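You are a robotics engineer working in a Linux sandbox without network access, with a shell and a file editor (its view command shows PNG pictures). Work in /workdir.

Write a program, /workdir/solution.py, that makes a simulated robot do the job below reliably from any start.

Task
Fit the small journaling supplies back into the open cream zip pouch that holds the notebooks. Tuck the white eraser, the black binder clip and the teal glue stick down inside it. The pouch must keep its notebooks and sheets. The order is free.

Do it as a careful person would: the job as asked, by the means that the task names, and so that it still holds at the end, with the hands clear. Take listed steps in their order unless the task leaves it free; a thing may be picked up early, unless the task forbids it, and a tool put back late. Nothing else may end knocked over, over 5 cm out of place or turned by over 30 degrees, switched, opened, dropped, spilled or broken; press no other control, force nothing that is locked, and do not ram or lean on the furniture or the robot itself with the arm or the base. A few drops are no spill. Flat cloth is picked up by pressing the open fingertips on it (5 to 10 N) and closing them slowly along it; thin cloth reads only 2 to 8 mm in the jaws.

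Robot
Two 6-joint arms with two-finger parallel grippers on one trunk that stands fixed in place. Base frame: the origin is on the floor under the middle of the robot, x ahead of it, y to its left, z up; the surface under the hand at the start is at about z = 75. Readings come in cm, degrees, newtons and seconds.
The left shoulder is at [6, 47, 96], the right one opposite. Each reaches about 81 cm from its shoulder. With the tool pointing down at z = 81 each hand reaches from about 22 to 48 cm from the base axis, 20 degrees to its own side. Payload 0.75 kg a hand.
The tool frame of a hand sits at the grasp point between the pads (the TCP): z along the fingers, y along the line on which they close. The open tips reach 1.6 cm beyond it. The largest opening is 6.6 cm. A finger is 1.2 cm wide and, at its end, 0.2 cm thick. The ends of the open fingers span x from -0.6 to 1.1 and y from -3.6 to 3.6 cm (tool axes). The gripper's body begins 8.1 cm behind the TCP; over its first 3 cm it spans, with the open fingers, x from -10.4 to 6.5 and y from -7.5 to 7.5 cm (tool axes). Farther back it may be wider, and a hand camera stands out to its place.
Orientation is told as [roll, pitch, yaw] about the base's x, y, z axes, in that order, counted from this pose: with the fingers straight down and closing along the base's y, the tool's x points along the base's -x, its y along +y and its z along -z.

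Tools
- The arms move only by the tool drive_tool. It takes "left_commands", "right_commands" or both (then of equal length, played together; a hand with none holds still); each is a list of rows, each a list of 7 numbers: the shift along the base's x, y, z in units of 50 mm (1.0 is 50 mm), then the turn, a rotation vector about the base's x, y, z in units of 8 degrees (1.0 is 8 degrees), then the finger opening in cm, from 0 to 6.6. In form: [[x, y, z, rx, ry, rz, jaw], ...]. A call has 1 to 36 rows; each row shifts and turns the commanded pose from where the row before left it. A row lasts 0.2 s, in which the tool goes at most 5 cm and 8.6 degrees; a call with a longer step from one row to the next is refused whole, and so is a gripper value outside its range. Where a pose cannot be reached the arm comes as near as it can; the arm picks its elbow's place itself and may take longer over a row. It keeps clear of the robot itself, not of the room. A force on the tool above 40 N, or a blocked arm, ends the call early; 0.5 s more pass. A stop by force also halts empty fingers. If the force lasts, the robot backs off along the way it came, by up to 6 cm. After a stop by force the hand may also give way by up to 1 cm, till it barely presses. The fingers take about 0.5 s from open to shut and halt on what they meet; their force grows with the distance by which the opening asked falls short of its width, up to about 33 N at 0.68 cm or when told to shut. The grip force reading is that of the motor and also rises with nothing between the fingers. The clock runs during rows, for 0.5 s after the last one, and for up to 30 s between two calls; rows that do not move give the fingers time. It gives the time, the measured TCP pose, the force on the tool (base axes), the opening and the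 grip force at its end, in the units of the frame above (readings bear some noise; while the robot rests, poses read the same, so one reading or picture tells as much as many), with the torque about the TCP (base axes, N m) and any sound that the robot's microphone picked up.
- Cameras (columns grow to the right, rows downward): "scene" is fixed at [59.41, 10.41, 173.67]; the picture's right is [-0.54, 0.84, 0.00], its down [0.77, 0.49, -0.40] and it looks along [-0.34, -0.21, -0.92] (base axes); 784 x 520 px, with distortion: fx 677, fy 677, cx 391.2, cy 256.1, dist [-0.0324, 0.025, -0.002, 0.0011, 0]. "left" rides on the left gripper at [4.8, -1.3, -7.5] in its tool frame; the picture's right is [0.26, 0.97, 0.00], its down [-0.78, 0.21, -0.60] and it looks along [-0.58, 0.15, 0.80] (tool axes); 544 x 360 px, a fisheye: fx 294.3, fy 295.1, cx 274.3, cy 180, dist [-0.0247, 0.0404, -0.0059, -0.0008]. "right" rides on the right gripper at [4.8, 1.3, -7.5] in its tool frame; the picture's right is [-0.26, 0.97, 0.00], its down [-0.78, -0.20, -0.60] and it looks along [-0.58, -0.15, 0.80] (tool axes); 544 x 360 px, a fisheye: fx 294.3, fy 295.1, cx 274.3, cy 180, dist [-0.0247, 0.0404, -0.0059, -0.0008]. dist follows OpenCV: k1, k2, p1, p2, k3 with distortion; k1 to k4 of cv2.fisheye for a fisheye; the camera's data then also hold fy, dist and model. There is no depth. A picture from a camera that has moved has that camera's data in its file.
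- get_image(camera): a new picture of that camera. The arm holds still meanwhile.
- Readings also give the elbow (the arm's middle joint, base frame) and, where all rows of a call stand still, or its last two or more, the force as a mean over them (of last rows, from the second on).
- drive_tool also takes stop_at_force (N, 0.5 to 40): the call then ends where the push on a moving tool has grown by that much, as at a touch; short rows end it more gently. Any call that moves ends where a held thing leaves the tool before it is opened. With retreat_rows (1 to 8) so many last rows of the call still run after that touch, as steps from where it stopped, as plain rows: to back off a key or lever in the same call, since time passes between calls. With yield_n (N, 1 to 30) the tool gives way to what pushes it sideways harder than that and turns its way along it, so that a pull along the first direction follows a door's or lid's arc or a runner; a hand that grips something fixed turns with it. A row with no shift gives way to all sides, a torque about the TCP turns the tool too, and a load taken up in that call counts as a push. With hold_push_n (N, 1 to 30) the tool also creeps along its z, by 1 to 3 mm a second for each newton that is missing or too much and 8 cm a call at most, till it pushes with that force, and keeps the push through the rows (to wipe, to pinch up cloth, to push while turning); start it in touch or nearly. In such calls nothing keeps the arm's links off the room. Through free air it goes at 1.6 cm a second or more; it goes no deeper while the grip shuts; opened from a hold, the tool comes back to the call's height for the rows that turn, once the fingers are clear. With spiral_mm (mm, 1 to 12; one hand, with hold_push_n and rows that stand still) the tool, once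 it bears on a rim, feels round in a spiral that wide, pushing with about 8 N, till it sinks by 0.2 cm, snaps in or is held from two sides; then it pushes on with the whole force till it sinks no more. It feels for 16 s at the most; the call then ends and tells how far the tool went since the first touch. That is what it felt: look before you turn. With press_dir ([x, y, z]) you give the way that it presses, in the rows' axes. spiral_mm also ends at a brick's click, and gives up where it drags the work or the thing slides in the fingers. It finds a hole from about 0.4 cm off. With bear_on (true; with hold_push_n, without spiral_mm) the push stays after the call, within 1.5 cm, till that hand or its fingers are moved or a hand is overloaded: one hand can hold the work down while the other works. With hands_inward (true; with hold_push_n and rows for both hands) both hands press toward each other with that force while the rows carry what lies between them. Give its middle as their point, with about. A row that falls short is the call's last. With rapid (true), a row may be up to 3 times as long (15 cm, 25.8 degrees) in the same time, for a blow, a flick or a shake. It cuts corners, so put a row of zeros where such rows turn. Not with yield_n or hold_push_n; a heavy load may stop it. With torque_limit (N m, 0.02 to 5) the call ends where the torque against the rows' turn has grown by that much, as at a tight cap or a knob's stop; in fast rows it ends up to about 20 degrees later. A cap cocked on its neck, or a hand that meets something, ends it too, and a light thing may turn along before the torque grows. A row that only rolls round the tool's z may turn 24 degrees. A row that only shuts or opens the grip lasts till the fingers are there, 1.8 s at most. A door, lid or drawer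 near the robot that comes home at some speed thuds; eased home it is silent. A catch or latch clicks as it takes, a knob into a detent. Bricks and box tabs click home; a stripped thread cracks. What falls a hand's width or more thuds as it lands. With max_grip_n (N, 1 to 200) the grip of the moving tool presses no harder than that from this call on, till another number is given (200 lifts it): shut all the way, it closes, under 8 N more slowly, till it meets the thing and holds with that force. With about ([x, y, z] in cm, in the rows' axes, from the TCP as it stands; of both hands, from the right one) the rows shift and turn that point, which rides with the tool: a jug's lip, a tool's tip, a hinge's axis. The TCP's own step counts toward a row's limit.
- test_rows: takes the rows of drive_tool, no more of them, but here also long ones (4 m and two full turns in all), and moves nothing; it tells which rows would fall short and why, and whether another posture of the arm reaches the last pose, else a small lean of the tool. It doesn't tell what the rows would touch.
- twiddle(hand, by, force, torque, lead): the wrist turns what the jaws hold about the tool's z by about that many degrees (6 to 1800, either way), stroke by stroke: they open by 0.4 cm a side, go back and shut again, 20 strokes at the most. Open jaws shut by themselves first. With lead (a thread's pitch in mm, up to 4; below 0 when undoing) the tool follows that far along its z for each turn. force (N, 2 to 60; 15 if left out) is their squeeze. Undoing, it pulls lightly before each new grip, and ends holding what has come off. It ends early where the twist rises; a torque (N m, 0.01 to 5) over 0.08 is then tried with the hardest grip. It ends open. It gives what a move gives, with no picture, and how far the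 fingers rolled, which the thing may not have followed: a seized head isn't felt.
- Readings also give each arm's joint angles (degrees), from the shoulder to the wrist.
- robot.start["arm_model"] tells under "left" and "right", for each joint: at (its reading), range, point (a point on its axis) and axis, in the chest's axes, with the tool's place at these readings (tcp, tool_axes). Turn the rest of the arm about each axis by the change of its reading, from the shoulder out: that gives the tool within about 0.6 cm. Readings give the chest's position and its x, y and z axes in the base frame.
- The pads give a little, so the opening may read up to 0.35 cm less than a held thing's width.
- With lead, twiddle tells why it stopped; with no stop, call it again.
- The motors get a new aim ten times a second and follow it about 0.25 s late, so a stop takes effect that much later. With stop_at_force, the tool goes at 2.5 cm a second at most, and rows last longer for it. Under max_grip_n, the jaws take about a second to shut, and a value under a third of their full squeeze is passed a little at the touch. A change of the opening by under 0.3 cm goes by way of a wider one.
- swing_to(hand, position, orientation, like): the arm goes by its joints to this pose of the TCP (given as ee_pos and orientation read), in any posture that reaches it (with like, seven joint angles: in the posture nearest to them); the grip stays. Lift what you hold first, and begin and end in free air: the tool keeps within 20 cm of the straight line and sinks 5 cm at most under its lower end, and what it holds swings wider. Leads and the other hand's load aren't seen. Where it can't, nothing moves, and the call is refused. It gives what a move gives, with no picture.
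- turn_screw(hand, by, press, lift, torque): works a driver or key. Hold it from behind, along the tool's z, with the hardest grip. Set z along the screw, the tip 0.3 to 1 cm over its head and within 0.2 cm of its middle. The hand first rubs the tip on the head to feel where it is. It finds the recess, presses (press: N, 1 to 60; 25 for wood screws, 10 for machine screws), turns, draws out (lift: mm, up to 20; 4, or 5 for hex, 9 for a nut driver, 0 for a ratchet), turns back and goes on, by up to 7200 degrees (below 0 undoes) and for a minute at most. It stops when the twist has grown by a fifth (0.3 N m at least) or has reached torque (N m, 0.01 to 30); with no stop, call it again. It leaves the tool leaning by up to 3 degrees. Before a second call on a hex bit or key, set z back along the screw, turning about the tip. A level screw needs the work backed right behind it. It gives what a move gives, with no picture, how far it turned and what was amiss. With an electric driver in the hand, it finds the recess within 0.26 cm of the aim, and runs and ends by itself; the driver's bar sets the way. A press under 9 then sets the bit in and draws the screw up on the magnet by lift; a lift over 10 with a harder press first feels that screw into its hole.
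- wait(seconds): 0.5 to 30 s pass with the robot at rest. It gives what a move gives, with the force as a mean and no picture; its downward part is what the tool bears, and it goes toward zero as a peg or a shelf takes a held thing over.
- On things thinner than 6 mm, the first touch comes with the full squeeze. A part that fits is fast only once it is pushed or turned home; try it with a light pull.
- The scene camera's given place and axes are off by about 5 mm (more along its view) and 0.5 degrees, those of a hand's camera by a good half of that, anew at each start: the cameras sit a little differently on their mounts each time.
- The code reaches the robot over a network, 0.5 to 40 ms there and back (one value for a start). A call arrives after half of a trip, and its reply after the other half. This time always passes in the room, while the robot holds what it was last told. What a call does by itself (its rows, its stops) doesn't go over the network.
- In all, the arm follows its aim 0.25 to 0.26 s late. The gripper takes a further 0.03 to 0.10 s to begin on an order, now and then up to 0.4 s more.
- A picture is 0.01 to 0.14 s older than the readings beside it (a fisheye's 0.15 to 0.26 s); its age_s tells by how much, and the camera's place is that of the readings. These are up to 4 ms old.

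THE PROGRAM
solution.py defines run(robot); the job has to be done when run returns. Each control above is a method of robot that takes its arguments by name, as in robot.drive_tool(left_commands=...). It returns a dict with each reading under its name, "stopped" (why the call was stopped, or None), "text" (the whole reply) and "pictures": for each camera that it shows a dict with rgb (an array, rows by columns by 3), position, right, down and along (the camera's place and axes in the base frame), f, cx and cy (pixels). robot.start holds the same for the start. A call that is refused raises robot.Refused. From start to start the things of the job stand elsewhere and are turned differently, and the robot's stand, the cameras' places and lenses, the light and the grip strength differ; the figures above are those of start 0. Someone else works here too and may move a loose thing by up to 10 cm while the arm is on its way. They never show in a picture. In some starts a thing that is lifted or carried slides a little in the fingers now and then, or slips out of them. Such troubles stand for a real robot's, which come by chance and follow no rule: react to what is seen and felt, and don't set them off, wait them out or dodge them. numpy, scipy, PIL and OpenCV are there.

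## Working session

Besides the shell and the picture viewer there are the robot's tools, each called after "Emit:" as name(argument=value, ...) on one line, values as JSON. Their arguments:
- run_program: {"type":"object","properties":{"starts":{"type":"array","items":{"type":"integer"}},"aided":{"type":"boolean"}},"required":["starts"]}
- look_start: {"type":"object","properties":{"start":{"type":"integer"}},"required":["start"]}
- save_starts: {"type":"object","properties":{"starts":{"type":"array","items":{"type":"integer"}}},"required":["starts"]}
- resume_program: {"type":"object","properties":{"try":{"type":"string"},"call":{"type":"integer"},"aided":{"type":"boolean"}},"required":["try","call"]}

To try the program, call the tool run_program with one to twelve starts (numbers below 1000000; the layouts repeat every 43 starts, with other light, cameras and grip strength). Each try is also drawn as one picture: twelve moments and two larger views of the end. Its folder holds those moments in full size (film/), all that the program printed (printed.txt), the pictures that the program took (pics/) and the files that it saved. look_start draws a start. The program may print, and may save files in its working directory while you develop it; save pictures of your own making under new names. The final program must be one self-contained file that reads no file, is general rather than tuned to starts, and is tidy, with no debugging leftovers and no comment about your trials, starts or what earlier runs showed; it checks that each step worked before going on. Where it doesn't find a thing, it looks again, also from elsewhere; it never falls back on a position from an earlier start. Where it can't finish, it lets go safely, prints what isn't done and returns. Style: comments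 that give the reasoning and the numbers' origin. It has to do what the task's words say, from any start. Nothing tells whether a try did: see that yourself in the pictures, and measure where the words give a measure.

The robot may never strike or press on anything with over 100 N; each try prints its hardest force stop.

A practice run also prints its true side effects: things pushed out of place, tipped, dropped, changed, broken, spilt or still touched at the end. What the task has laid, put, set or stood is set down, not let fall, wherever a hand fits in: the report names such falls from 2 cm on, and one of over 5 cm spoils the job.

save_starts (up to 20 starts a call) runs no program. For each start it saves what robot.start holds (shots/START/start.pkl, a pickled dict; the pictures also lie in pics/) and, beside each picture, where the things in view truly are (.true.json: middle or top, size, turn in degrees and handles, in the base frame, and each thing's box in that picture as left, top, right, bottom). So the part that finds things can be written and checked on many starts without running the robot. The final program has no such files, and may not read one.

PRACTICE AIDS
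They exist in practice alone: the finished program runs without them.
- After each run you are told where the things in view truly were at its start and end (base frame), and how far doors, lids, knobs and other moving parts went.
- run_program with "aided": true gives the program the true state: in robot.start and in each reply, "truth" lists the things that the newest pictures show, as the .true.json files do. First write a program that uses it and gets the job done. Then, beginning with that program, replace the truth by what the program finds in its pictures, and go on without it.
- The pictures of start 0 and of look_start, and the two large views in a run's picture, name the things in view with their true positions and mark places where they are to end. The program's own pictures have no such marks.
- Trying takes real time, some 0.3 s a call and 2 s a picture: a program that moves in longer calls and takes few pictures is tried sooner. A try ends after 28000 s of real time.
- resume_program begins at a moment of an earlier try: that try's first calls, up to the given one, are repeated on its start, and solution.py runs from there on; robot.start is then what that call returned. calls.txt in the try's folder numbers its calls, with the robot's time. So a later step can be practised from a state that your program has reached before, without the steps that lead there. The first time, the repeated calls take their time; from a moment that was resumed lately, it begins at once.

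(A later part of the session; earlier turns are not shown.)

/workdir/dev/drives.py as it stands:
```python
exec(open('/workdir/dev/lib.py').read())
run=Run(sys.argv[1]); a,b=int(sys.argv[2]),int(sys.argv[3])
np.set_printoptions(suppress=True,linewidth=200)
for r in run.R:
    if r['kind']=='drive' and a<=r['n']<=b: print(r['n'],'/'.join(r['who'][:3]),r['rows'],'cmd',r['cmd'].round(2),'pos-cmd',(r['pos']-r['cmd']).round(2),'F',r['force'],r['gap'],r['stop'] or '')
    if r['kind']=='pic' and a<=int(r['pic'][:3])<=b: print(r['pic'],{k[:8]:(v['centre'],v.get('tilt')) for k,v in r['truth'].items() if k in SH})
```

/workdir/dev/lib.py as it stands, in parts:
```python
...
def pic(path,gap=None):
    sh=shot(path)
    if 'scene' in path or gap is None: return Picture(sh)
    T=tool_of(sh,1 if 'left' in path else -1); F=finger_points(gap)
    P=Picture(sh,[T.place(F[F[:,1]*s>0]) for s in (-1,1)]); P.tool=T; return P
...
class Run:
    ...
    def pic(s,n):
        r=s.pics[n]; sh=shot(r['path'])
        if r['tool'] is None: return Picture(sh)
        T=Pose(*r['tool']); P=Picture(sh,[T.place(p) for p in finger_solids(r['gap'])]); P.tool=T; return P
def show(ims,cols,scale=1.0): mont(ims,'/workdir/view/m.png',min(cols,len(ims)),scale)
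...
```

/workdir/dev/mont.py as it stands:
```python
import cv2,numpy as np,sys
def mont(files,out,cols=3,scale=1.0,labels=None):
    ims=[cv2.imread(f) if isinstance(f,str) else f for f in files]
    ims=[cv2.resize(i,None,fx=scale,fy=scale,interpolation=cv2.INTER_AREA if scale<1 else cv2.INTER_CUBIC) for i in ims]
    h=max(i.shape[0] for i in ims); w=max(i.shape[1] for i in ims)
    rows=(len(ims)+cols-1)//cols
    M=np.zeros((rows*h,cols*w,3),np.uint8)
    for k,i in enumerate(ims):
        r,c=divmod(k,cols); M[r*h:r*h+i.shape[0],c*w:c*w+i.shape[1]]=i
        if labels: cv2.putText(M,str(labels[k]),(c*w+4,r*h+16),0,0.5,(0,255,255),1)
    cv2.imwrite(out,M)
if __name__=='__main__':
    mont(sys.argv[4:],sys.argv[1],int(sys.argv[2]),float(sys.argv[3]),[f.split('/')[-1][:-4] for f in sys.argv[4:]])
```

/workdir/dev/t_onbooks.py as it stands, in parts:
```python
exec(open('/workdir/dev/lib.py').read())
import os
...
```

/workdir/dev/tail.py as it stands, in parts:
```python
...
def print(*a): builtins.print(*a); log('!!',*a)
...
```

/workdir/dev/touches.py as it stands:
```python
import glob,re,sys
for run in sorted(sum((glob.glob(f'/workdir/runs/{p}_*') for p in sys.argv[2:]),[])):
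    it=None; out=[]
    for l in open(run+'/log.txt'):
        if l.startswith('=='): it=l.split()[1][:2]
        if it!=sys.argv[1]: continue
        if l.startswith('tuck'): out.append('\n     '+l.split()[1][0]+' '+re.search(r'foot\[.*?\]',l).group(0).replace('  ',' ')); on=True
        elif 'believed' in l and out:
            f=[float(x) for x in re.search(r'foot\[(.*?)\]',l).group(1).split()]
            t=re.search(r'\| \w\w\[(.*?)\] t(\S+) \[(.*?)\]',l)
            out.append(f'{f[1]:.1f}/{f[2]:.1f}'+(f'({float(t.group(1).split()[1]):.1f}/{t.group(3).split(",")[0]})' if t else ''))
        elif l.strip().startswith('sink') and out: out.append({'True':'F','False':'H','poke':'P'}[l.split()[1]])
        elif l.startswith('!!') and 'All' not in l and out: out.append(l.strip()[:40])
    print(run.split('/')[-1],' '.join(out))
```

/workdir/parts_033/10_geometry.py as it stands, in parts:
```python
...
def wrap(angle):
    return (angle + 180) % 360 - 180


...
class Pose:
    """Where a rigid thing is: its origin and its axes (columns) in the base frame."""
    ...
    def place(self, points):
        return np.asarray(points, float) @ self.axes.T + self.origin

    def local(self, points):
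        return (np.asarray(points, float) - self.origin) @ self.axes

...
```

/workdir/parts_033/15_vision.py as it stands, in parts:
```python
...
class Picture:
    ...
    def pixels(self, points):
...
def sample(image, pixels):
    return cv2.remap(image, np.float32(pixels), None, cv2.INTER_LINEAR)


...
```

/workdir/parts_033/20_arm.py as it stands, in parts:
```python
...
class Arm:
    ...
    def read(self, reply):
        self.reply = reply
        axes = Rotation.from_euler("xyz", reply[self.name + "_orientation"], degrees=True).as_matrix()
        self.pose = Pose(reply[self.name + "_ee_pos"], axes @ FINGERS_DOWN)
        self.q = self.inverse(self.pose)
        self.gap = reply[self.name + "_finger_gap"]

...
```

```bash
cd /workdir && diff -r parts_028 parts_033 | cut -c1-200; for s in 129 131 132 136 138 142 147 151 158 160; do echo "## $s"; awk '/^==/{on=(substr($2,1,2)=="bi")} on&&(/^take|taken|check_load/)' runs/033_start$s/log.txt; done
```

```text
diff -r parts_028/10_geometry.py parts_033/10_geometry.py
26a27,30
> def angle_between(one, other):
>     return np.degrees(np.arccos(np.clip(one @ other, -1, 1)))
> 
> 
diff -r parts_028/50_job.py parts_033/50_job.py
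20a21,26
> def agree(supply, one, other):
>     """Whether two cameras tell the same pose, given their errors. The eraser's ends are alike."""
>     angle = angle_between(one.axes[:, 0], other.axes[:, 0])
>     return np.linalg.norm(one.origin - other.origin) < 4 and (angle < 20 or supply is ERASER and angle > 160)
> 
> 
50c56
<         tilts, leans = ((38, 0), (32, 3)), [0]
---
>         tilts, leans, skews = ((38, 0), (32, 3)), [0], (0, -14, 14)
54c60,61
<     for (flip, along), (tilt, cost), skew, lean, spare in product(holds, tilts, (0, -14, 14), leans, (3.8, 2.0)):
---
>         skews = (0, -14, 14) + (-30, 30) * (supply is not CLIP)    # the jaws turn it square as they shut
>     for (flip, along), (tilt, cost), skew, lean, spare in product(holds, tilts, skews, leans, (3.8, 2.0)):
60c67
<                     cost + abs(skew) / 2 + abs(lean) + 3 * (3.8 - spare) + abs(along) * (not for_pouch),
---
>                     cost + abs(skew) / (2 if for_pouch else 4) + abs(lean) + 3 * (3.8 - spare) + abs(along) * (not for_pouch),
88c95
< ROUTES = {GLUE: np.array([(-6.3, 0.2, -0.55), (-8.25, 0.2, -1.15)]),
---
> ROUTES = {GLUE: np.array([(-5.2, 0.2, -0.6), (-8.25, 0.2, -1.05)]),
93,95c100,105
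< # Once in its gap, the glue stick goes back against the books: the wall under the beak slopes
< # inward, and a foot that runs along it drags the canvas down.
< SNUG = 0.6
---
> # Once in its gap, a thing goes back toward the books by this much. The wall under the beak slopes
> # inward, and the glue stick would drag it down; a wall that the clip presses on flings it over.
> SNUG = {GLUE: 0.6, ERASER: 0, CLIP: 0.4}
> # The fingertips' way from over the yellow notebook to the right wall, 0.6 cm above the books.
> STROKE = [(-1.8, 0.4, 1.0), (-1.8, 0.4, -1.05), (-1.8, -2.8, -1.05), (-1.8, -2.8, -1.6)]
> FINGERTIP = np.array([-0.2, 0, 1.6])    # its lower edge, in tool axes
155,156c165,168
<     def candidates(self, picture, supply):
<         """Sightings of a supply, the best first, set level on the table. Not in or on the pouch."""
---
>     def candidates(self, picture, supply, expected=()):
>         """Sightings of a supply, the best first, set level on the table. Not in or on the pouch.
> 
>         Next to glare or to the robot's grey plate a thing has no relief; where it is expected it needs none."""
164a177,178
>                 if any(agree(supply, pose, seen.pose) for pose in expected):
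>                     seen.relief = max(seen.relief, 0.4)
199,200c213,214
<             for seen in self.candidates(picture, supply)[:1] if picture else []:
<                 agrees = any(alike(pose, seen.pose, 4, 20) for pose in sure)
---
>             for seen in self.candidates(picture, supply, sure)[:1] if picture else []:
>                 agrees = any(agree(supply, pose, seen.pose) for pose in sure)
226c240,242
<         room = self.clearance(np.vstack([grasp.pose.shifted(shift).place(outline) for shift in (0, grasp.back / 2, grasp.back, 4 * UP)]))
---
>         swept = np.vstack([grasp.pose.shifted(shift).place(outline) for shift in (0, grasp.back / 2, grasp.back, 4 * UP)])
>         room = self.clearance(swept)
>         cramped = max(0, 1.6 - PLATFORM.distance(swept))    # within about 1 cm of its own plate the robot goes no farther
229c245
<         return min(ease, 15) + 8 * min(room, 2.5) - grasp.cost - 13 * failures if room > 0.6 else None
---
>         return min(ease, 15) + 8 * min(room, 2.5) - 20 * cramped - grasp.cost - 13 * failures if room > 0.6 else None
409,410c425,431
<         seen = max((fit(picture, supply.held_shape, arm.pose @ guess, *doubts, 2000) for guess in guesses),
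<                    key=lambda seen: (seen.quality - 0.7 * supply.quality) * seen.length)
---
> 
>         def merit(seen):
>             # The round cap alone matches nearly as well as the whole stick, so a turn has to be earned.
>             turned = angle_between((arm.pose @ load.pose).axes[:, 0], seen.pose.axes[:, 0])
>             return (seen.quality - 0.7 * supply.quality) * seen.length - 0.06 * turned * (supply is GLUE)
> 
>         seen = max((fit(picture, supply.held_shape, arm.pose @ guess, *doubts, 2000) for guess in guesses), key=merit)
451c472
<                 if arm.load.down @ assumed < np.cos(np.radians(7)) and attempt == 0:
---
>                 if angle_between(arm.load.down, assumed) > 7 and attempt == 0:
475,487c496,504
<         if supply is GLUE:
<             if not arm.line(foot_at(entry), step=0.3, give=0.6):
<                 raise Trouble("it meets something in the mouth")
<         else:
<             # The picture tells a flat thing's height only to 0.5 cm, so its foot feels for the books.
<             # What the picture got wrong lies along the line of sight.
<             touched = not arm.bob(entry[2] - HOP - 2.4 - foot()[2], give=0.5)
<             error = foot()[2] - (entry[2] - HOP)
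<             if not touched or abs(error) > 1.9:
<                 raise Trouble("the notebooks are not where they seemed")
<             sight = axes @ (arm.load.foot - arm.mount.origin)
<             pouch = pouch.shifted(sight * error / sight[2])
<             arm.bob(HOP)
---
>         # The picture tells the height only to about 1 cm, so the foot feels for the books; in free air
>         # a sticking shoulder lags by up to 0.9 cm. What the picture got wrong lies along the line of sight.
>         touched = not arm.bob(entry[2] - HOP - 2.8 - foot()[2], give=0.85)
>         error = foot()[2] - (entry[2] - HOP)
>         if not touched or abs(error) > 1.9:
>             raise Trouble("the notebooks are not where they seemed")
>         sight = axes @ (arm.load.foot - arm.mount.origin)
>         pouch = pouch.shifted(sight * error / sight[2])
>         arm.bob(HOP)
501c518
<                 back = spot - SNUG * (1 + attempt / 2) * onward
---
>                 back = spot - SNUG[GLUE] * (1 + attempt / 2) * onward
510,511c527,528
<             arm.line(foot_at(at_height(spot, -0.5 + hang)), step=0.4, give=0.9)
<             # The clip's thick body often stays wedged at the rim, and would turn aside if the jaws felt for it.
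---
>             arm.line(foot_at(at_height(spot - SNUG[supply] * onward, -0.5 + hang)), step=0.4, give=0.9)
>             # The clip's thick body may stay wedged at the rim, and would turn aside if the jaws felt for it.
514a532,536
>         for _ in range(2 * (supply is CLIP)):
>             if self.clip_on_books():
>                 self.stroke(arm, [Pose(pouch.place(place) - axes @ FINGERTIP, axes) for place in STROKE])
>             else:
>                 break
528a551,572
> 
>     def clip_on_books(self):
>         """Whether the clip's black body has fallen over the pale top of the notebook beside the yellow one."""
>         self.look_at_scene()
>         self.find_pouch()
>         mouth = grid_points(np.arange(-5.5, 3, 0.2), np.arange(-30, 20) / 10, [BOOKS - RIM]).reshape(-1, 50, 3)
>         colours = sample(self.scene.layer(0.8)[0], self.scene.pixels(self.pouch.place(mouth)))
>         yellow = cv2.blur(colours @ YELLOW, (11, 21))[:, 15:].argmax(1) + 15
>         brightness = colours[np.arange(len(mouth)), yellow - 13].mean(1)
>         return np.ptp(np.percentile(brightness, [20, 80])) > 0.38    # shadows make up to 0.24, the clip 0.5 or more
> 
>     def stroke(self, arm, poses):
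>         """Sweep the clip off the books with the closed fingertips, so that it drops into its gap."""
>         above, start, end, pressed = poses
>         arm.jaw = 1.2
>         self.travel(arm, above)
>         arm.creep(above)
>         if not arm.bob((start.origin - arm.pose.origin)[2], give=0.6):
>             arm.bob(HOP)
>         arm.creep(end)
>         arm.bob((pressed.origin - arm.pose.origin)[2], give=0.8)
>         arm.bob(4)
## 129
take right hd-10 tilt38 open6.6 cost0.0 comfort35 q[ 68.  37. 105. -58.  45. 122.]
  taken gap 3.08 foot[-3.2 -0.   3.9] tilt52
  191_right check_load foot[-3.3 -0.2  4.1] tilt53 lean1
## 131
take right hd-54 tilt32 open6.6 cost3.0 comfort29 q[ 68.  43.  89. -29.  69. 138.]
  taken gap 3.08 foot[-3.5 -0.   3.3] tilt58
  235_right check_load foot[-3.4  0.1  3.4] tilt56 lean1
## 132
take right hd162 tilt38 open6.6 cost0.0 comfort24 q[  -0.   39.  101.   11.   77. -168.]
  taken gap 3.09 foot[-3.  -0.   3.5] tilt51
  188_right check_load foot[-2.8 -0.1  3.5] tilt50 lean-0
## 136
take right hd122 tilt38 open6.6 cost0.0 comfort35 q[  23.   29.  124.   54.   49. -143.]
  taken gap 3.09 foot[-3.2  0.   4.2] tilt50
  240_right check_load foot[-3.   0.4  3.4] tilt50 lean-1
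## 138
take right hd79 tilt38 open6.6 cost0.0 comfort35 q[  23.   22.  141.  101.   32. -153.]
take right hd76 tilt38 open6.6 cost0.0 comfort22 q[  25.   22.  142.  107.   30. -154.]
take right hd-101 tilt15 open6.6 cost1.8 comfort33 q[ 47.  29. 111. -10.  53. 155.]
  taken gap 3.07 foot[4.7 0.  0.2] tilt-105
take right hd113 tilt38 open6.6 cost0.0 comfort35 q[  18.   29.  123.   55.   48. -141.]
  taken gap 3.07 foot[-3.4  0.   4.2] tilt52
  247_right check_load foot[-2.9  0.3  3.2] tilt53 lean-0
## 142
take right hd0 tilt0 open6.6 cost2.8 comfort32 q[ 42.  16. 136.   0.  28.   4.]
  taken gap 3.1 foot[-4.   0.   1.2] tilt89
take right hd101 tilt38 open6.6 cost0.0 comfort35 q[  35.   33.  114.   69.   37. -124.]
  taken gap 3.2 foot[-3.3  0.   4.1] tilt50
  243_right check_load foot[-3.2 -0.   4.1] tilt51 lean0
## 147
take right hd-66 tilt38 open6.6 cost0.0 comfort34 q[ 60.  53.  71. -30.  82. 137.]
  taken gap 3.11 foot[-3.2 -0.   4.2] tilt52
  293_right check_load foot[-3.5 -0.1  4.5] tilt52 lean-1
## 151
take left hd43 tilt15 open6.6 cost1.8 comfort33 q[ 66.  43.  83. -16.  60. 118.]
  taken gap 3.1 foot[4.5 0.  0. ] tilt-104
take right hd104 tilt38 open6.6 cost0.0 comfort35 q[  54.   41.   96.   62.   32. -102.]
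  taken gap 3.08 foot[-3.2 -0.   3.9] tilt50
  232_right check_load foot[-3.2  0.   4.1] tilt49 lean0
## 158
take right hd119 tilt30 open6.6 cost2.8 comfort32 q[  36.   22.  134.   59.   36. -135.]
  taken gap 3.07 foot[ 4.1 -0.  -1.3] tilt-120
take right hd-64 tilt38 open6.6 cost0.0 comfort35 q[ 60.  47.  82. -32.  76. 139.]
  taken gap 3.1 foot[-3.1 -0.   4. ] tilt51
  241_right check_load foot[-3.3 -0.   3.9] tilt50 lean0
## 160
take right hd-170 tilt38 open6.6 cost7.0 comfort20 q[  30.   47.   83.   12.   86. -165.]
  taken gap 3.1 foot[-3.1  0.   4.1] tilt51
  183_right check_load foot[-3.3  0.   3.5] tilt51 lean-0
```

```bash
cd /workdir && cat > dev/seq.py <<'EOF'
exec(open('/workdir/dev/lib.py').read())
# scene crops of the pouch through a run
ims=[];cols=8
for name in sys.argv[1:]:
    run=Run(name); row=[]
    ks=[k for k in run.pics if 'scene' in k and run.pics[k]['pouch'] is not None]
    P0=Pose(*run.pics[ks[0]]['pouch'])
    if len(ks)>cols: ks=[ks[int(i)] for i in np.linspace(0,len(ks)-1,cols)]
    for k in ks:
        P=run.pic(k)
        g=np.array([[[u,v,0] for v in np.linspace(11,-11,200)] for u in np.linspace(13,-13,236)])
        im=np.uint8(sample(P.rgb,P.pixels(P0.place(g.reshape(-1,3))).reshape(236,200,2)))[...,::-1].copy()
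        cv2.putText(im,name[9:]+' '+k[:3],(3,12),0,.45,(0,255,255),1); row.append(im)
    row+=[np.zeros_like(row[0])]*(cols-len(row)); ims+=row
show(ims,cols)
EOF
python dev/seq.py 033_start131 033_start147 033_start151 033_start140 033_start132
```

```text
(no output)
```

View /workdir/view/m.png

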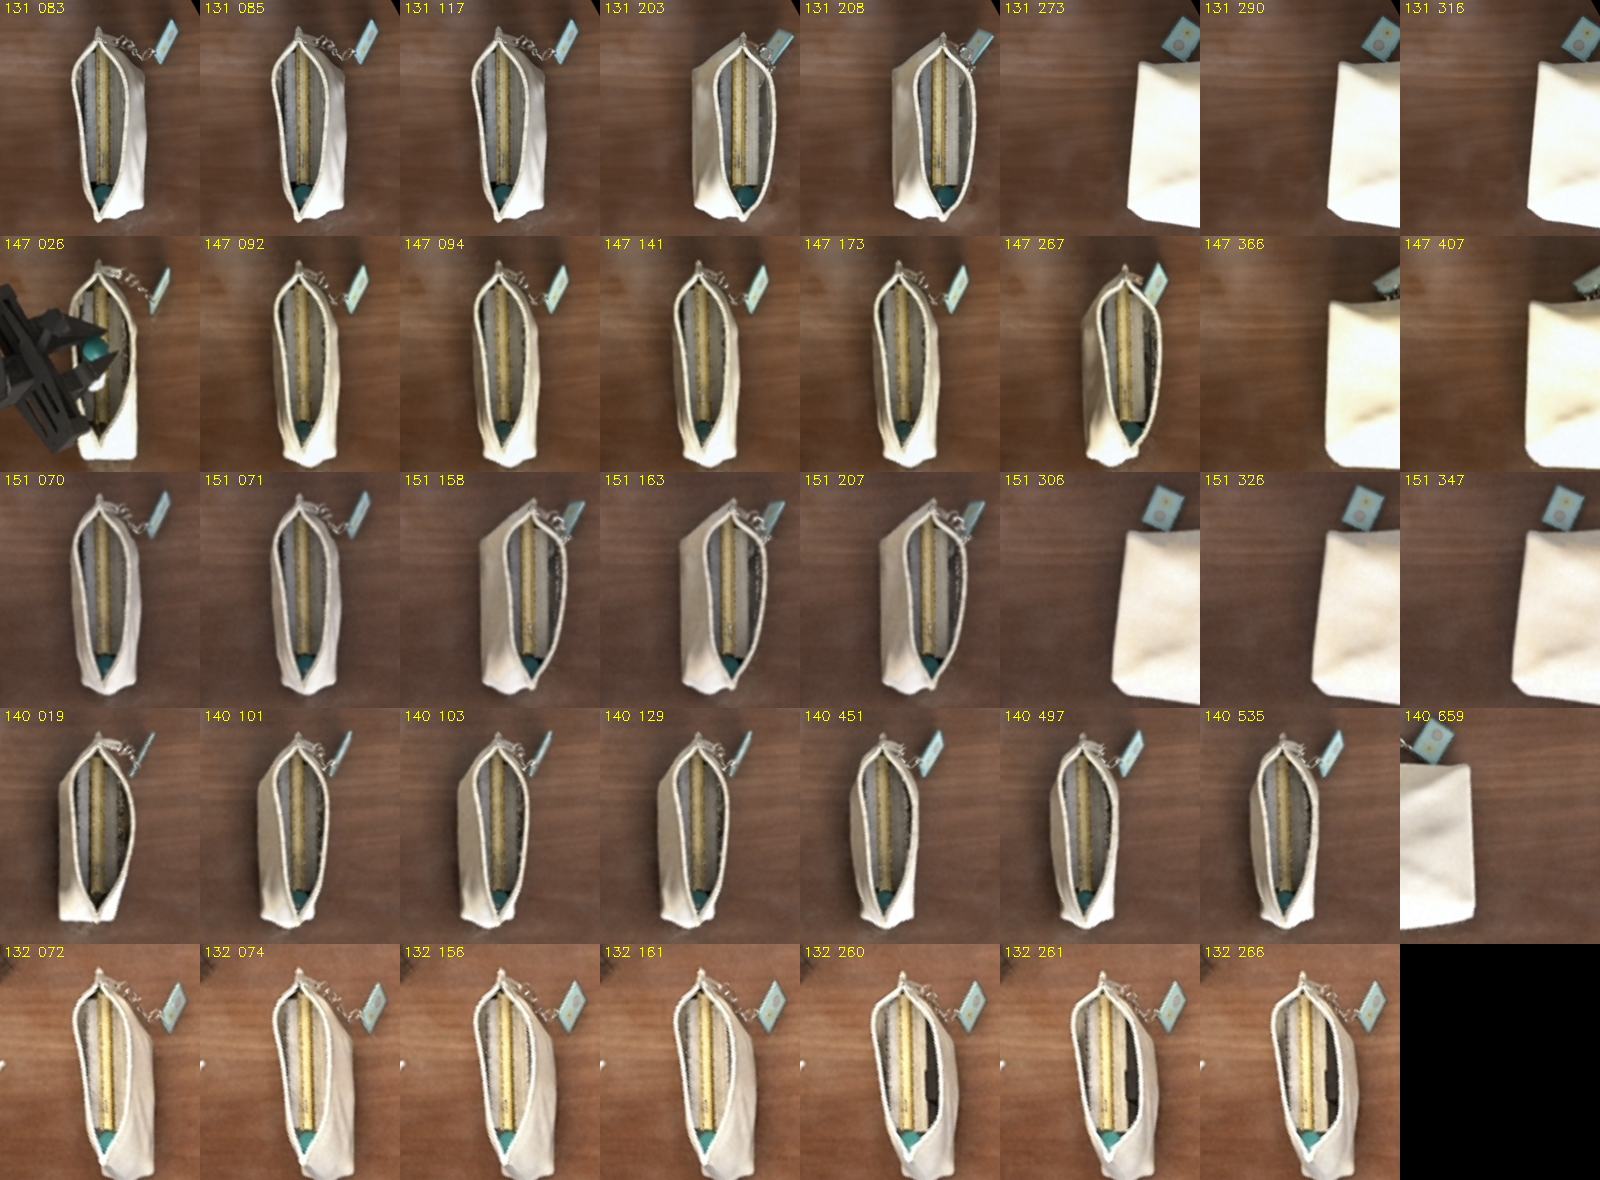

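```bash
cd /workdir && python dev/touches.py er 027 028 033 | cut -c1-300
```

```text
027_start34 
     r foot[-3.5 -0.  4.5] 1.1/88.8(1.3/88.5) -0.1/88.3(-0.0/87.8) H -0.5/86.3(-0.4/85.9) -0.6/86.3(-0.5/85.9) -3.3/86.5(-3.2/86.0) F -3.7/85.2(-3.5/84.8) F -3.2/82.2(-3.1/81.8)
027_start37 
     r foot[-3.8 0.2 4.4] -0.2/88.6(-0.9/88.7) -0.2/88.2(-0.4/88.3) H -0.5/85.7(-0.7/85.8) -0.6/85.8(-0.7/85.9) -3.2/85.8(-3.4/85.9) F -3.3/84.6(-3.5/84.8) F -3.3/81.7(-3.4/81.9)
027_start39 
     r foot[-3.3 -0.1 4.3] -0.2/88.7(-0.5/89.0) -0.3/88.1(-0.8/88.3) H -0.6/85.6(-1.1/85.9) -0.8/85.9(-1.2/86.1) -3.2/85.7(-3.6/86.0) F -3.3/84.5(-3.7/84.8) F -3.3/81.8(-3.7/82.2)
027_start40 
     r foot[-4.2 0.2 4.8] 0.3/89.4(0.0/89.9) -0.1/88.1(-0.7/88.5) H -0.5/85.4(-1.0/85.9) -0.6/85.5(-1.1/85.9) -3.1/85.4(-3.5/85.8) F -3.4/84.1(-3.8/84.6) F -3.2/81.2(-3.5/81.7)
027_start44 
027_start48 
     r foot[-3.8 0.4 4.4] 0.9/88.7(1.4/88.0) -0.3/88.1(0.5/87.5) H -0.5/86.4(0.3/85.9) -0.6/86.4(0.2/85.9) -3.4/86.6(-2.8/85.9) F -3.6/85.4(-3.0/84.7) F -3.5/82.4(-2.9/81.7)
027_start69 
     l foot[-3.2 0.  4.4] -0.3/89.7(-0.3/89.8) -0.4/88.2(-0.3/88.2) H -0.2/85.8(-0.3/85.9) 0.1/86.3(-0.0/86.3) -3.3/85.8(-3.3/85.9) F -3.4/84.6(-3.5/84.7) F -3.3/81.9(-3.3/82.0)
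027_start71 
     l foot[-3.9 -0.3 4.8] 0.4/88.9(0.5/88.9) -0.3/88.3(0.3/88.1) H -0.1/86.0(0.5/85.9) -0.2/86.4(0.5/86.2) -3.3/86.1(-2.6/85.9) H -3.4/85.5(-2.7/85.4) -3.4/86.1(-2.7/85.9) -3.6/85.7(-2.9/85.5) F -3.5/84.1(-2.8/83.9) F -3.7/82.0(-3.0/81.8)
028_start100 
     r foot[-3.3 0.2 4. ] 0.1/89.1 -0.3/88.1 H -0.6/85.7 -0.8/86.2 -3.2/85.8 F -3.5/84.4 F -3.2/82.1
028_start103 
     r foot[-4.2 0.  4. ] 0.2/88.0 -0.3/88.2 H -0.6/86.2 -0.7/86.5 -3.3/86.5 F -3.6/84.7 F -3.6/82.0
028_start109 
     r foot[-3.4 -0.1 4.3] 0.4/88.3 -0.2/88.2 H -0.4/86.3 -0.4/86.9 -3.4/86.4 F -3.7/84.8 F -3.3/82.7
028_start115 
     r foot[-3.6 -0.1 4.5] 1.7/88.7 -0.3/88.2 H -0.4/87.1 -0.4/87.7 -3.7/87.3 F -4.0/85.7 F -3.8/83.0 !! eraser: the pouch is not to be seen !! eraser: the pouch is not to be seen !! Not in the pouch: glue stick, eraser,
028_start121 
     l foot[-3.6 0.1 3.7] 0.4/88.9 -0.2/88.1 H -0.0/85.2 0.2/85.9 -3.5/85.4 F -3.6/84.4 F -3.2/80.7
028_start127 
     l foot[-3.4 -0.5 4.1] -0.4/88.6 -0.3/88.2 H -0.3/85.3 -0.2/85.9 -3.5/85.3 F -3.5/83.9 F -3.5/81.4
028_start128 
     r foot[-3.7 0.1 4.3] 0.5/89.2 -0.3/88.0 H -0.6/86.4 -0.6/86.6 -3.3/86.5 F -3.7/84.9 F -3.4/82.3
028_start87 
     r foot[-3.5 0.4 4.3] 0.2/88.7 -0.3/88.2 H -0.6/86.2 -0.7/86.2 -3.3/86.4 F -3.6/84.7 F -3.5/82.6
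028_start88 
028_start90 
     r foot[-3.5 -0.2 4.1] 0.7/88.2 -0.3/88.2 H -0.5/86.0 -0.7/86.2 -3.2/86.0 F -3.4/84.7 F -3.4/82.0
028_start94 
     r foot[-4.2 0.  3.7] 0.5/87.7 -0.4/88.2 H -0.5/87.0 -0.7/87.1 -3.7/87.2 F -4.1/85.2 F -3.7/83.1
028_start98 
     r foot[-4.  0.5 4.6] 0.1/87.5 -0.3/88.1 H -0.7/86.1 -0.7/86.6 -3.2/86.3 F -3.5/84.7 F -3.6/81.7
033_start129 
     r foot[-3.7 -0.3 4.3] -0.5/89.4 -0.3/88.1 H -0.4/86.4 -0.6/86.6 -3.4/86.5 F -3.7/85.2 F -3.3/82.1
033_start131 
     r foot[-3.9 -0.  3.9] 0.5/88.2 -0.3/88.2 H -0.8/84.7 -0.9/85.3 -2.9/84.9 F -3.1/83.5 F -3.1/81.1
033_start132 
     r foot[-3.6 -0.1 4.2] 0.3/88.2 -0.3/88.2 H -0.6/86.0 -0.5/86.8 -3.3/86.3 F -3.6/84.4 F -3.3/81.7
033_start136 
     r foot[-3.4 0.3 3.5] 0.4/87.9 -0.3/88.2 H -0.8/85.5 -0.9/86.0 -3.0/85.8 H -3.3/85.1 -3.5/85.3 -3.5/85.6 F -3.7/84.1 F -3.6/82.6 P -3.5/84.8 F -3.7/82.3
033_start138 
     l foot[-4.2 -0.4 4.3] 0.7/89.1 -0.3/88.2 H -0.0/86.7 0.0/87.0 -2.9/86.7 F -2.9/85.5 F -3.1/82.6
033_start140 
     r foot[-1.8 -0.2 7.3] 2.7/88.0 -0.3/88.3 F -0.8/83.5 !! eraser: the notebooks are not where t 
     r foot[-4.1 -0.5 6.4] -0.3/88.6 -0.3/88.3 H -0.8/84.5 -0.9/84.7 -2.9/84.6 H -3.2/84.2 -3.3/84.4 -3.2/85.1 H -3.4/84.3 -3.4/84.8 -3.8/84.7 H -4.2/83.8 -4.2/84.0 -4.1/84.7 H -4.4/83.6 -4.3/84.1 -4.5/84.3 H -4.8/83.4 -4.8/83.9 0.1/85.5 !! eraser: it finds no gap 
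     r foot[-4.1 -0.5 6.4] 0.4/88.2 -0.4/88.1 F -0.8/83.4 !! eraser: the notebooks are not where t 
     r foot[-2.4 -0.8 7.5] 1.3/89.1 -0.2/88.2 F -0.8/83.0 !! eraser: the notebooks are not where t H
033_start142 
     r foot[-3.3 -0.1 4.2] 0.3/89.1 -0.4/88.1 H -0.9/85.2 -0.9/85.8 -3.1/85.1 F -3.4/83.9 F -3.0/81.8
033_start147 
     r foot[-3.6 -0.  5. ] 0.6/88.0 -0.2/88.1 H -0.7/85.3 -0.8/85.6 -3.0/85.5 F -3.3/83.9 F -3.1/81.3
033_start148 
     l foot[-3.5 -0.  4.3] 0.4/89.0 -0.4/88.1 H -0.1/85.8 0.0/86.3 -3.3/85.9 F -3.3/84.5 F -3.3/81.5
033_start151 
     r foot[-3.8 -0.1 4.2] 0.0/88.7 -0.3/88.2 H -0.8/84.9 -0.8/85.2 -3.0/85.0 F -3.2/83.5 F -3.0/81.0
033_start158 
     r foot[-3.6 -0.1 4.2] 0.9/88.4 -0.4/88.1 H -0.6/87.1 -0.7/87.1 -3.6/87.1 F -3.9/85.6 F -3.6/83.5
033_start160 
     r foot[-3.2 -0.2 4.6] 0.7/88.6 -0.3/88.2 H -0.5/86.7 -0.8/86.9 -3.5/86.9 F -3.8/85.2 F -3.7/82.7
```

```bash
cd /workdir && cat > dev/lean.py <<'EOF'
exec(open('/workdir/dev/lib.py').read())
for name in sorted(p.split('/')[-1] for a in sys.argv[1:] for p in glob.glob(f'/workdir/runs/{a}*')):
    try: run=Run(name)
    except Exception as e: print(name,e); continue
    ks=[k for k in run.pics if run.pics[k]['pouch'] is not None]
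    if not ks: continue
    P0=Pose(*run.pics[ks[0]]['pouch']); out=[]; last=None; ld=None
    for k in ks:
        r=run.pics[k]
        if r['load'] and r['load'][0]!=ld: ld=r['load'][0]; out.append(ld[:2])
        l=P0.local(r['pouch'][0]); h=wrap(Pose(*r['pouch']).heading-P0.heading)
        s=f'({l[0]:.1f},{l[1]:.1f},{h:.0f})'
        if last is None or np.linalg.norm(l-last)>0.35: out.append(s); last=l
    print(name,' '.join(out))
EOF
python dev/lean.py 026 027 028 033
```

```text
026_start21 (0.0,0.0,0) gl er (0.3,-0.3,2) (-0.3,-0.2,0) (0.2,-0.3,1) (-0.3,-0.2,0) (0.2,-0.2,-1) bi (-0.3,-0.2,0) er (-0.5,-0.6,1)
026_start25 (0.0,0.0,0) gl (0.3,-0.3,3) er (-0.2,0.0,1) bi
026_start29 (0.0,0.0,0) gl er bi (0.1,-0.4,2) (-0.3,-0.4,1) (-0.6,-0.6,4) er (-0.6,-2.9,3)
026_start30 (0.0,0.0,0) gl (0.6,-0.1,0) bi (0.4,0.2,-1) (0.7,-0.6,1) (-0.0,-0.9,1)
026_start32 (0.0,0.0,0) gl (0.3,-0.1,0) er bi (0.4,-0.5,2) er (0.1,-0.6,2)
026_start33 (0.0,0.0,0) gl (-0.0,-0.4,1) er bi er (-0.1,0.1,9) (-0.3,-0.4,3) (-0.3,-0.8,2)
026_start36 (0.0,0.0,0) gl er (-0.2,-0.3,0) bi (-0.4,-0.7,3)
026_start38 (0.0,0.0,0) gl (-0.7,0.2,-1) (-0.2,-0.1,-0) er (-0.3,-0.5,3) bi (0.0,-0.2,-1)
027_start34 (0.0,0.0,0) gl (0.2,-0.4,0) er bi
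027_start37 (0.0,0.0,0) gl (1.0,-0.2,6) er (0.2,-0.4,1) bi
027_start39 (0.0,0.0,0) gl er (0.0,-0.4,1) bi (0.1,-0.9,7)
027_start40 (0.0,0.0,0) gl (-0.4,-0.1,-2) (0.2,-0.0,-1) er (-0.6,-1.0,-1) (-0.3,-0.3,-0) bi
027_start44 (0.0,0.0,0) gl (0.4,0.1,1) bi (-0.2,-0.3,2)
027_start48 (0.0,0.0,0) gl (0.1,-0.3,0) er (-0.3,-0.4,1) bi (-0.5,-0.7,6)
027_start69 (0.0,0.0,0) gl er bi
027_start71 (0.0,0.0,0) gl (0.3,-0.3,1) er (-0.0,-0.4,4) bi
028_start100 (0.0,0.0,0) gl (0.3,-0.3,3) er (-0.1,-0.5,-0) bi
028_start103 (0.0,0.0,0) gl er (0.1,-0.6,1) bi
028_start109 (0.0,0.0,0) gl er bi
028_start115 (0.0,0.0,0) gl (0.7,-0.4,-2) er
028_start121 (0.0,0.0,0) gl er (-0.4,-0.3,2) bi
028_start127 (0.0,0.0,0) gl (0.4,-0.3,0) er bi (0.1,-0.6,6)
028_start128 (0.0,0.0,0) gl er bi (-0.4,-0.5,3)
028_start87 (0.0,0.0,0) gl er (0.3,-0.5,-0) (-0.2,-0.5,3) bi
028_start88 (0.0,0.0,0) gl (0.3,-0.1,-1) bi (0.1,-0.6,2)
028_start90 (0.0,0.0,0) gl er (0.1,-0.6,2) bi
028_start94 (0.0,0.0,0) gl (0.4,-0.0,-1) er (0.4,-0.5,-0) bi
028_start98 (0.0,0.0,0) gl (0.3,-0.1,1) er (0.2,-0.6,2) bi
033_start129 (0.0,0.0,0) gl (0.5,-0.2,0) er bi (0.3,-0.5,2)
033_start131 (0.0,0.0,0) gl er (-0.6,-5.0,-1) bi
033_start132 (0.0,0.0,0) gl (0.2,-0.6,2) er bi
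033_start136 (0.0,0.0,0) gl (0.7,-0.2,5) (0.4,-0.3,4) bi (-0.1,-0.1,2) er (0.4,-0.3,-0)
033_start138 (0.0,0.0,0) gl (0.5,-0.1,0) er (0.1,-0.5,1) bi
033_start140 (0.0,0.0,0) gl (0.7,-0.4,4) er (-0.0,1.6,1) bi
033_start142 (0.0,0.0,0) gl (0.5,-0.2,0) er (0.2,-0.6,2) bi
033_start147 (0.0,0.0,0) gl (0.2,-0.3,0) er (0.3,-2.9,1) bi
033_start148 (0.0,0.0,0) gl (0.4,-0.2,0) er (-0.1,-0.6,2)
033_start151 (0.0,0.0,0) gl (0.4,-0.2,1) er (-0.1,-3.4,0) bi
033_start158 (0.0,0.0,0) gl (0.3,0.5,-1) (0.3,-0.2,-1) er (-0.2,0.8,-0) (-0.4,-0.4,-1) bi
033_start160 (0.0,0.0,0) gl (0.4,0.0,0) er (0.4,-0.4,0) bi
```

```bash
cd /workdir && cat dev/t_bob.py; python dev/t_bob.py 033 | cut -c1-260
```

```text
exec(open('/workdir/dev/lib.py').read())
import os
def bobs(pats):
  for pat in pats:
    for d in sorted(glob.glob(f'/workdir/runs/{pat}*')):
        run=Run(os.path.basename(d)); R=[r for r in run.R if r['kind'] in('drive','pic')]; i=0; load=None; first=False
        while i<len(R):
            r=R[i]
            if r['kind']=='pic':
                if r['load']: load=r['load'][0]
                if any(f['pic']==r['pic'] and f['who']=='sight_pouch' for f in run.fits): first=True
                i+=1; continue
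            if r['who'][1]=='bob' and r['rows']==1 and r['gap']<3.4 and 'tuck' in r['who']:
                j=i
                while j<len(R) and R[j]['kind']=='drive' and R[j]['who'][1]=='bob' and R[j]['rows']==1 and (j<=i+1 or R[j]['cmd'][2]<=R[j-1]['cmd'][2]+1e-6): j+=1
                prev=[x for x in R[:i] if x['kind']=='drive'][-1]; seg=R[i:j]
                if len(seg)>2:
                    step=seg[0]['cmd'][2]-seg[1]['cmd'][2]; z=np.array([x['pos'][2] for x in seg])
                    lag=z-prev['pos'][2]+step+seg[0]['cmd'][2]-np.array([x['cmd'][2] for x in seg])
                    hit=j<len(R) and R[j]['kind']=='drive' and R[j]['rows']==1 and R[j]['who'][1]=='bob'
                    nxt=next(x for x in R[j:] if x['kind']=='pic'); t=nxt['truth'].get(load,{}).get('foot_top_z')
                    yield run.name,seg[0]['n'],load,first,hit,lag,z,t,seg
                    first=False
                i=max(j,i+1)
            else: i+=1
if __name__=='__main__':
    for name,n,load,first,hit,lag,z,t,seg in bobs(sys.argv[1:]):
        if first and load!='glue stick': print(f"{name[1:3]}_{name[9:]:4}{n:4} {load[:2]} {'H' if hit else 'F'} {t[0] if t else '':5}",' '.join(f'{x*10:.0f}' for x in lag))
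```

```bash
cd /workdir && grep -n "tuck\|END\|sight_pouch" runs/033_start131/log.txt | head -20; python dev/drives.py 033_start131 140 200 | cut -c1-170
```

```text
14:  021_left sight_pouch ca q0.68 r0.00 v0.42 d[-0.8 -0.7 -0.2] w[ 0.  0. -1.]
15:  023_left sight_pouch ca q0.67 r0.00 v0.96 d[-0.3 -0.2  0.3] w[-1. -1. -1.]
17:  025_left sight_pouch ca q0.57 r0.00 v0.33 d[ 0.2  1.  -0.2] w[ 0.  0. -1.]
18:tuck left q[ 37.  45.  56.  44.  32. 126.] tilt59 foot[-7.5  0.1  4.6]
67:  140_right sight_pouch ca q0.61 r0.00 v0.57 d[-1.9  0.3 -0.1] w[-1.  0.  2.]
68:  142_right sight_pouch ca q0.49 r0.00 v1.00 d[-0.3 -0.4  0.1] w[-0.  1.  0.]
70:  144_right sight_pouch ca q0.19 r0.00 v0.19 d[-0.4  0.   0.4] w[ 1. -0.  1.]
71:tuck right q[37. 39. 76. 73. 22. 75.] tilt57 foot[-3.9 -0.   3.9]
101:  231_right sight_pouch ca q0.52 r0.00 v0.54 d[-1.5 -0.4  0.1] w[ 1. -1.  2.]
102:  233_right sight_pouch ca q0.42 r0.00 v1.00 d[ 0.2 -0.7  0.1] w[ 1. -0.  0.]
104:  235_right sight_pouch ca q0.41 r0.00 v0.27 d[-0.4  1.  -0.3] w[-0.  1.  1.]
105:tuck right q[26. 41. 70. 65. 48. 89.] tilt56 foot[-3.4  0.1  3.4]
111:  270_right sight_pouch ca q-0.00 r0.00 v0.18 d[-0.4 -2.6 -2. ] w[-0.  1. -1.]
112:  272_right sight_pouch ca q0.13 r0.00 v1.00 d[-0.5  1.3  1.1] w[-1. -0.  1.]
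118:  287_right sight_pouch ca q0.08 r0.00 v0.13 d[-0.4 -3.4 -2.7] w[ 0.  1. -1.]
119:  289_right sight_pouch ca q0.10 r0.00 v0.76 d[-0.6 -0.7 -0.5] w[ 1.  2. -2.]
140_right {}
141 follow/line/g 4 cmd [ 54.51 -13.68  97.37] pos-cmd [-0.06  0.01 -1.78] F [16.3  8.9 -4. ] 2.07 
142_right {}
143 follow/line/g 12 cmd [54.73 -0.69 93.24] pos-cmd [-0.03 -0.1   0.38] F [4.  1.2 5.6] 2.07 
144_right {}
145 follow/line/g 4 cmd [55.95 -1.03 93.65] pos-cmd [-0.41 -0.2  -0.26] F [-17.2 -11.1   3.3] 2.07 
146 follow/line/g 4 cmd [56.99 -1.11 93.87] pos-cmd [-0.45 -0.18 -0.27] F [-19.  -11.6   2.5] 2.07 
147 follow/line/g 4 cmd [57.95 -1.39 93.9 ] pos-cmd [-0.39 -0.14 -0.32] F [-11.9  -9.2   1.8] 2.07 
148 follow/line/g 4 cmd [58.84 -1.68 93.96] pos-cmd [-0.41 -0.19 -0.38] F [-18.9 -10.9   2.4] 2.07 
149 follow/line/g 4 cmd [59.79 -1.9  94.02] pos-cmd [-0.44 -0.15 -0.44] F [-20.4 -12.8   3.1] 2.07 
150 follow/line/g 4 cmd [60.75 -2.19 94.1 ] pos-cmd [-0.39 -0.16 -0.44] F [-18.8 -10.4   1.5] 2.07 
151 follow/bob/g 1 cmd [60.74 -2.19 93.9 ] pos-cmd [-0.32 -0.2  -0.43] F [-21.1 -12.3   1.5] 2.07 
152 follow/bob/g 1 cmd [60.73 -2.2  93.7 ] pos-cmd [-0.34 -0.18 -0.31] F [-14.2  -7.7   3.5] 2.07 
153 follow/bob/g 1 cmd [60.73 -2.2  93.51] pos-cmd [-0.34 -0.16 -0.24] F [-12.5  -7.3   3.9] 2.07 
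154 follow/bob/g 1 cmd [60.72 -2.21 93.31] pos-cmd [-0.33 -0.17 -0.14] F [-7.1 -3.6  2.8] 2.07 
155 follow/bob/g 1 cmd [60.7  -2.22 93.12] pos-cmd [-0.3  -0.16 -0.07] F [-3.4 -2.5  4.8] 2.07 
156 follow/bob/g 1 cmd [60.69 -2.22 92.92] pos-cmd [-0.29 -0.14  0.01] F [-1.9 -1.4  4.7] 2.07 
157 follow/bob/g 1 cmd [60.68 -2.23 92.72] pos-cmd [-0.28 -0.13  0.08] F [-1.6 -1.5  4.1] 2.07 
158 follow/bob/g 1 cmd [60.67 -2.24 92.53] pos-cmd [-0.3  -0.16 -0.19] F [-14.6  -8.2   1.9] 2.07 
159 follow/bob/g 1 cmd [60.66 -2.25 92.33] pos-cmd [-0.29 -0.12 -0.  ] F [-3.5 -2.5  4.4] 2.07 
160 follow/bob/g 1 cmd [60.64 -2.25 92.14] pos-cmd [-0.25 -0.21  0.  ] F [-4.2 -3.3  3.4] 2.07 
161 follow/bob/g 1 cmd [60.63 -2.26 91.94] pos-cmd [-0.3  -0.18 -0.24] F [-12.2  -6.    2.7] 2.07 
162 follow/bob/g 1 cmd [60.62 -2.27 91.74] pos-cmd [-0.26 -0.14  0.03] F [-2.9  0.3  3.1] 2.07 
163 follow/bob/g 1 cmd [60.6  -2.28 91.55] pos-cmd [-0.24 -0.17 -0.06] F [-5.  -3.   3.5] 2.07 
164 follow/bob/g 1 cmd [60.59 -2.29 91.35] pos-cmd [-0.16 -0.2  -0.01] F [-0.2 -0.6  4.5] 2.07 
165 follow/bob/g 1 cmd [60.57 -2.3  91.16] pos-cmd [-0.16 -0.23  0.02] F [-5.7 -2.9  4. ] 2.07 
166 follow/bob/g 1 cmd [60.56 -2.31 90.96] pos-cmd [-0.16 -0.2   0.1 ] F [1.9 0.5 4.6] 2.07 
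167 follow/bob/g 1 cmd [60.54 -2.32 90.77] pos-cmd [-0.14 -0.17  0.14] F [3.  1.3 5.2] 2.07 
168 follow/bob/g 1 cmd [60.52 -2.33 90.57] pos-cmd [-0.24 -0.23 -0.16] F [-7.4 -4.2  3.6] 2.07 
169 follow/bob/g 1 cmd [60.51 -2.34 90.38] pos-cmd [-0.24 -0.19 -0.03] F [-2.5 -2.2  4.4] 2.07 
170 follow/bob/g 1 cmd [60.49 -2.35 90.18] pos-cmd [-0.22 -0.15  0.16] F [-2.8 -1.9  5.8] 2.07 
171 follow/bob/g 1 cmd [60.47 -2.36 89.99] pos-cmd [-0.14 -0.16  0.36] F [-10.9  -5.5   5.2] 2.07 
172 follow/bob/g 1 cmd [60.45 -2.37 89.79] pos-cmd [-0.12 -0.15  0.58] F [1.7 1.5 5.6] 2.07 
173 follow/bob/g 1 cmd [60.43 -2.39 89.6 ] pos-cmd [-0.1  -0.12  0.75] F [-2.6 -1.6  6.9] 2.07 
174 follow/bob/g 1 cmd [60.43 -2.39 90.79] pos-cmd [-0.09 -0.28 -0.45] F [-3.7 -1.5  2.5] 2.07 
175 follow/bob/g 4 cmd [60.51 -2.34 94.08] pos-cmd [-0.26 -0.41 -3.18] F [23.  11.2 -5.9] 2.07 
176 follow/line/g 3 cmd [60.66 -3.39 93.46] pos-cmd [-0.44 -0.15 -2.95] F [21.1 12.9 -8.2] 2.07 
177 follow/line/g 3 cmd [60.56 -3.98 93.41] pos-cmd [-0.36 -0.07 -2.86] F [20.3 14.  -7.4] 2.07 
178 follow/line/g 4 cmd [60.69 -4.87 93.12] pos-cmd [-0.33 -0.04 -2.79] F [19.4 13.8 -7.6] 2.07 
179 follow/bob/g 1 cmd [60.62 -4.92 90.2 ] pos-cmd [-0.29 -0.01  0.15] F [-1.   1.5  3.5] 2.07 
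180 follow/bob/g 1 cmd [60.6  -4.93 90.02] pos-cmd [-0.28  0.01  0.25] F [1.6 2.5 4.5] 2.07 
181 follow/bob/g 1 cmd [60.58 -4.94 89.84] pos-cmd [-0.37 -0.03  0.04] F [-8.6 -3.6  4.1] 2.07 
182 follow/bob/g 1 cmd [60.56 -4.95 89.65] pos-cmd [-0.35 -0.01  0.12] F [-5.5 -2.   5.7] 2.07 
183 follow/bob/g 1 cmd [60.54 -4.96 89.47] pos-cmd [-0.33 -0.01  0.13] F [-3.3 -0.8  4.3] 2.07 
184 follow/bob/g 1 cmd [60.52 -4.97 89.29] pos-cmd [-0.34  0.01  0.26] F [2.6 2.5 3.8] 2.07 
185 follow/bob/g 1 cmd [60.5  -4.98 89.11] pos-cmd [-0.37 -0.06  0.02] F [-7.6 -4.4  4.8] 2.07 
186 follow/bob/g 1 cmd [60.48 -4.99 88.93] pos-cmd [-0.33 -0.04  0.22] F [1.8 0.9 4.9] 2.07 
187 follow/bob/g 1 cmd [60.46 -5.   88.74] pos-cmd [-0.33 -0.04  0.25] F [-0.1  0.3  5.1] 2.07 
188 follow/bob/g 1 cmd [60.46 -5.   88.74] pos-cmd [-0.33 -0.05  0.22] F [0.1 0.5 5.7] 2.07 
189 follow/line/g 1 cmd [60.66 -5.09 88.36] pos-cmd [-0.5  -0.03  0.15] F [-5.5 -2.1  4.6] 2.07 
190 follow/line/g 1 cmd [60.68 -5.08 87.97] pos-cmd [-0.55 -0.05 -0.04] F [-11.1  -6.3   5.4] 2.07 
191 follow/line/g 1 cmd [60.7  -5.07 87.58] pos-cmd [-0.5  -0.04  0.08] F [-9.9 -4.8  5.5] 2.07 
192 follow/line/g 1 cmd [60.72 -5.06 87.2 ] pos-cmd [-0.35 -0.09  0.29] F [0.2 0.4 4.1] 2.07 
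193 follow/line/g 1 cmd [60.74 -5.05 86.81] pos-cmd [-0.37 -0.06  0.27] F [-0.8 -0.5  5.2] 2.07 
194 follow/line/g 1 cmd [60.76 -5.04 86.43] pos-cmd [-0.26 -0.12  0.47] F [2.2 1.4 5.5] 2.07 
195 follow/line/g 1 cmd [60.78 -5.04 86.04] pos-cmd [-0.28 -0.09  0.55] F [-9.4 -6.2  7.5] 2.07 
196 follow/line/g 1 cmd [60.78 -5.04 86.04] pos-cmd [-0.28 -0.09  0.52] F [-8.  -4.5  7.5] 2.07 
197 <genexpr>/set_jaws/sinks 1 cmd [60.78 -5.04 86.04] pos-cmd [-0.27 -0.08  0.54] F [ 0.8 -0.3  0.8] 2.98 
198 <genexpr>/set_jaws/sinks 1 cmd [60.78 -5.04 86.04] pos-cmd [-0.28 -0.08  0.54] F [ 0.9  0.9 -0.5] 1.17 
199 <genexpr>/set_jaws/let_go 1 cmd [60.78 -5.04 86.04] pos-cmd [-0.28 -0.08  0.55] F [2.5 0.1 0.1] 2.07 
200 follow/line/g 9 cmd [59.59 -7.47 95.11] pos-cmd [-0.23 -0.07 -2.52] F [19.  11.1 -7.5] 2.07 
```

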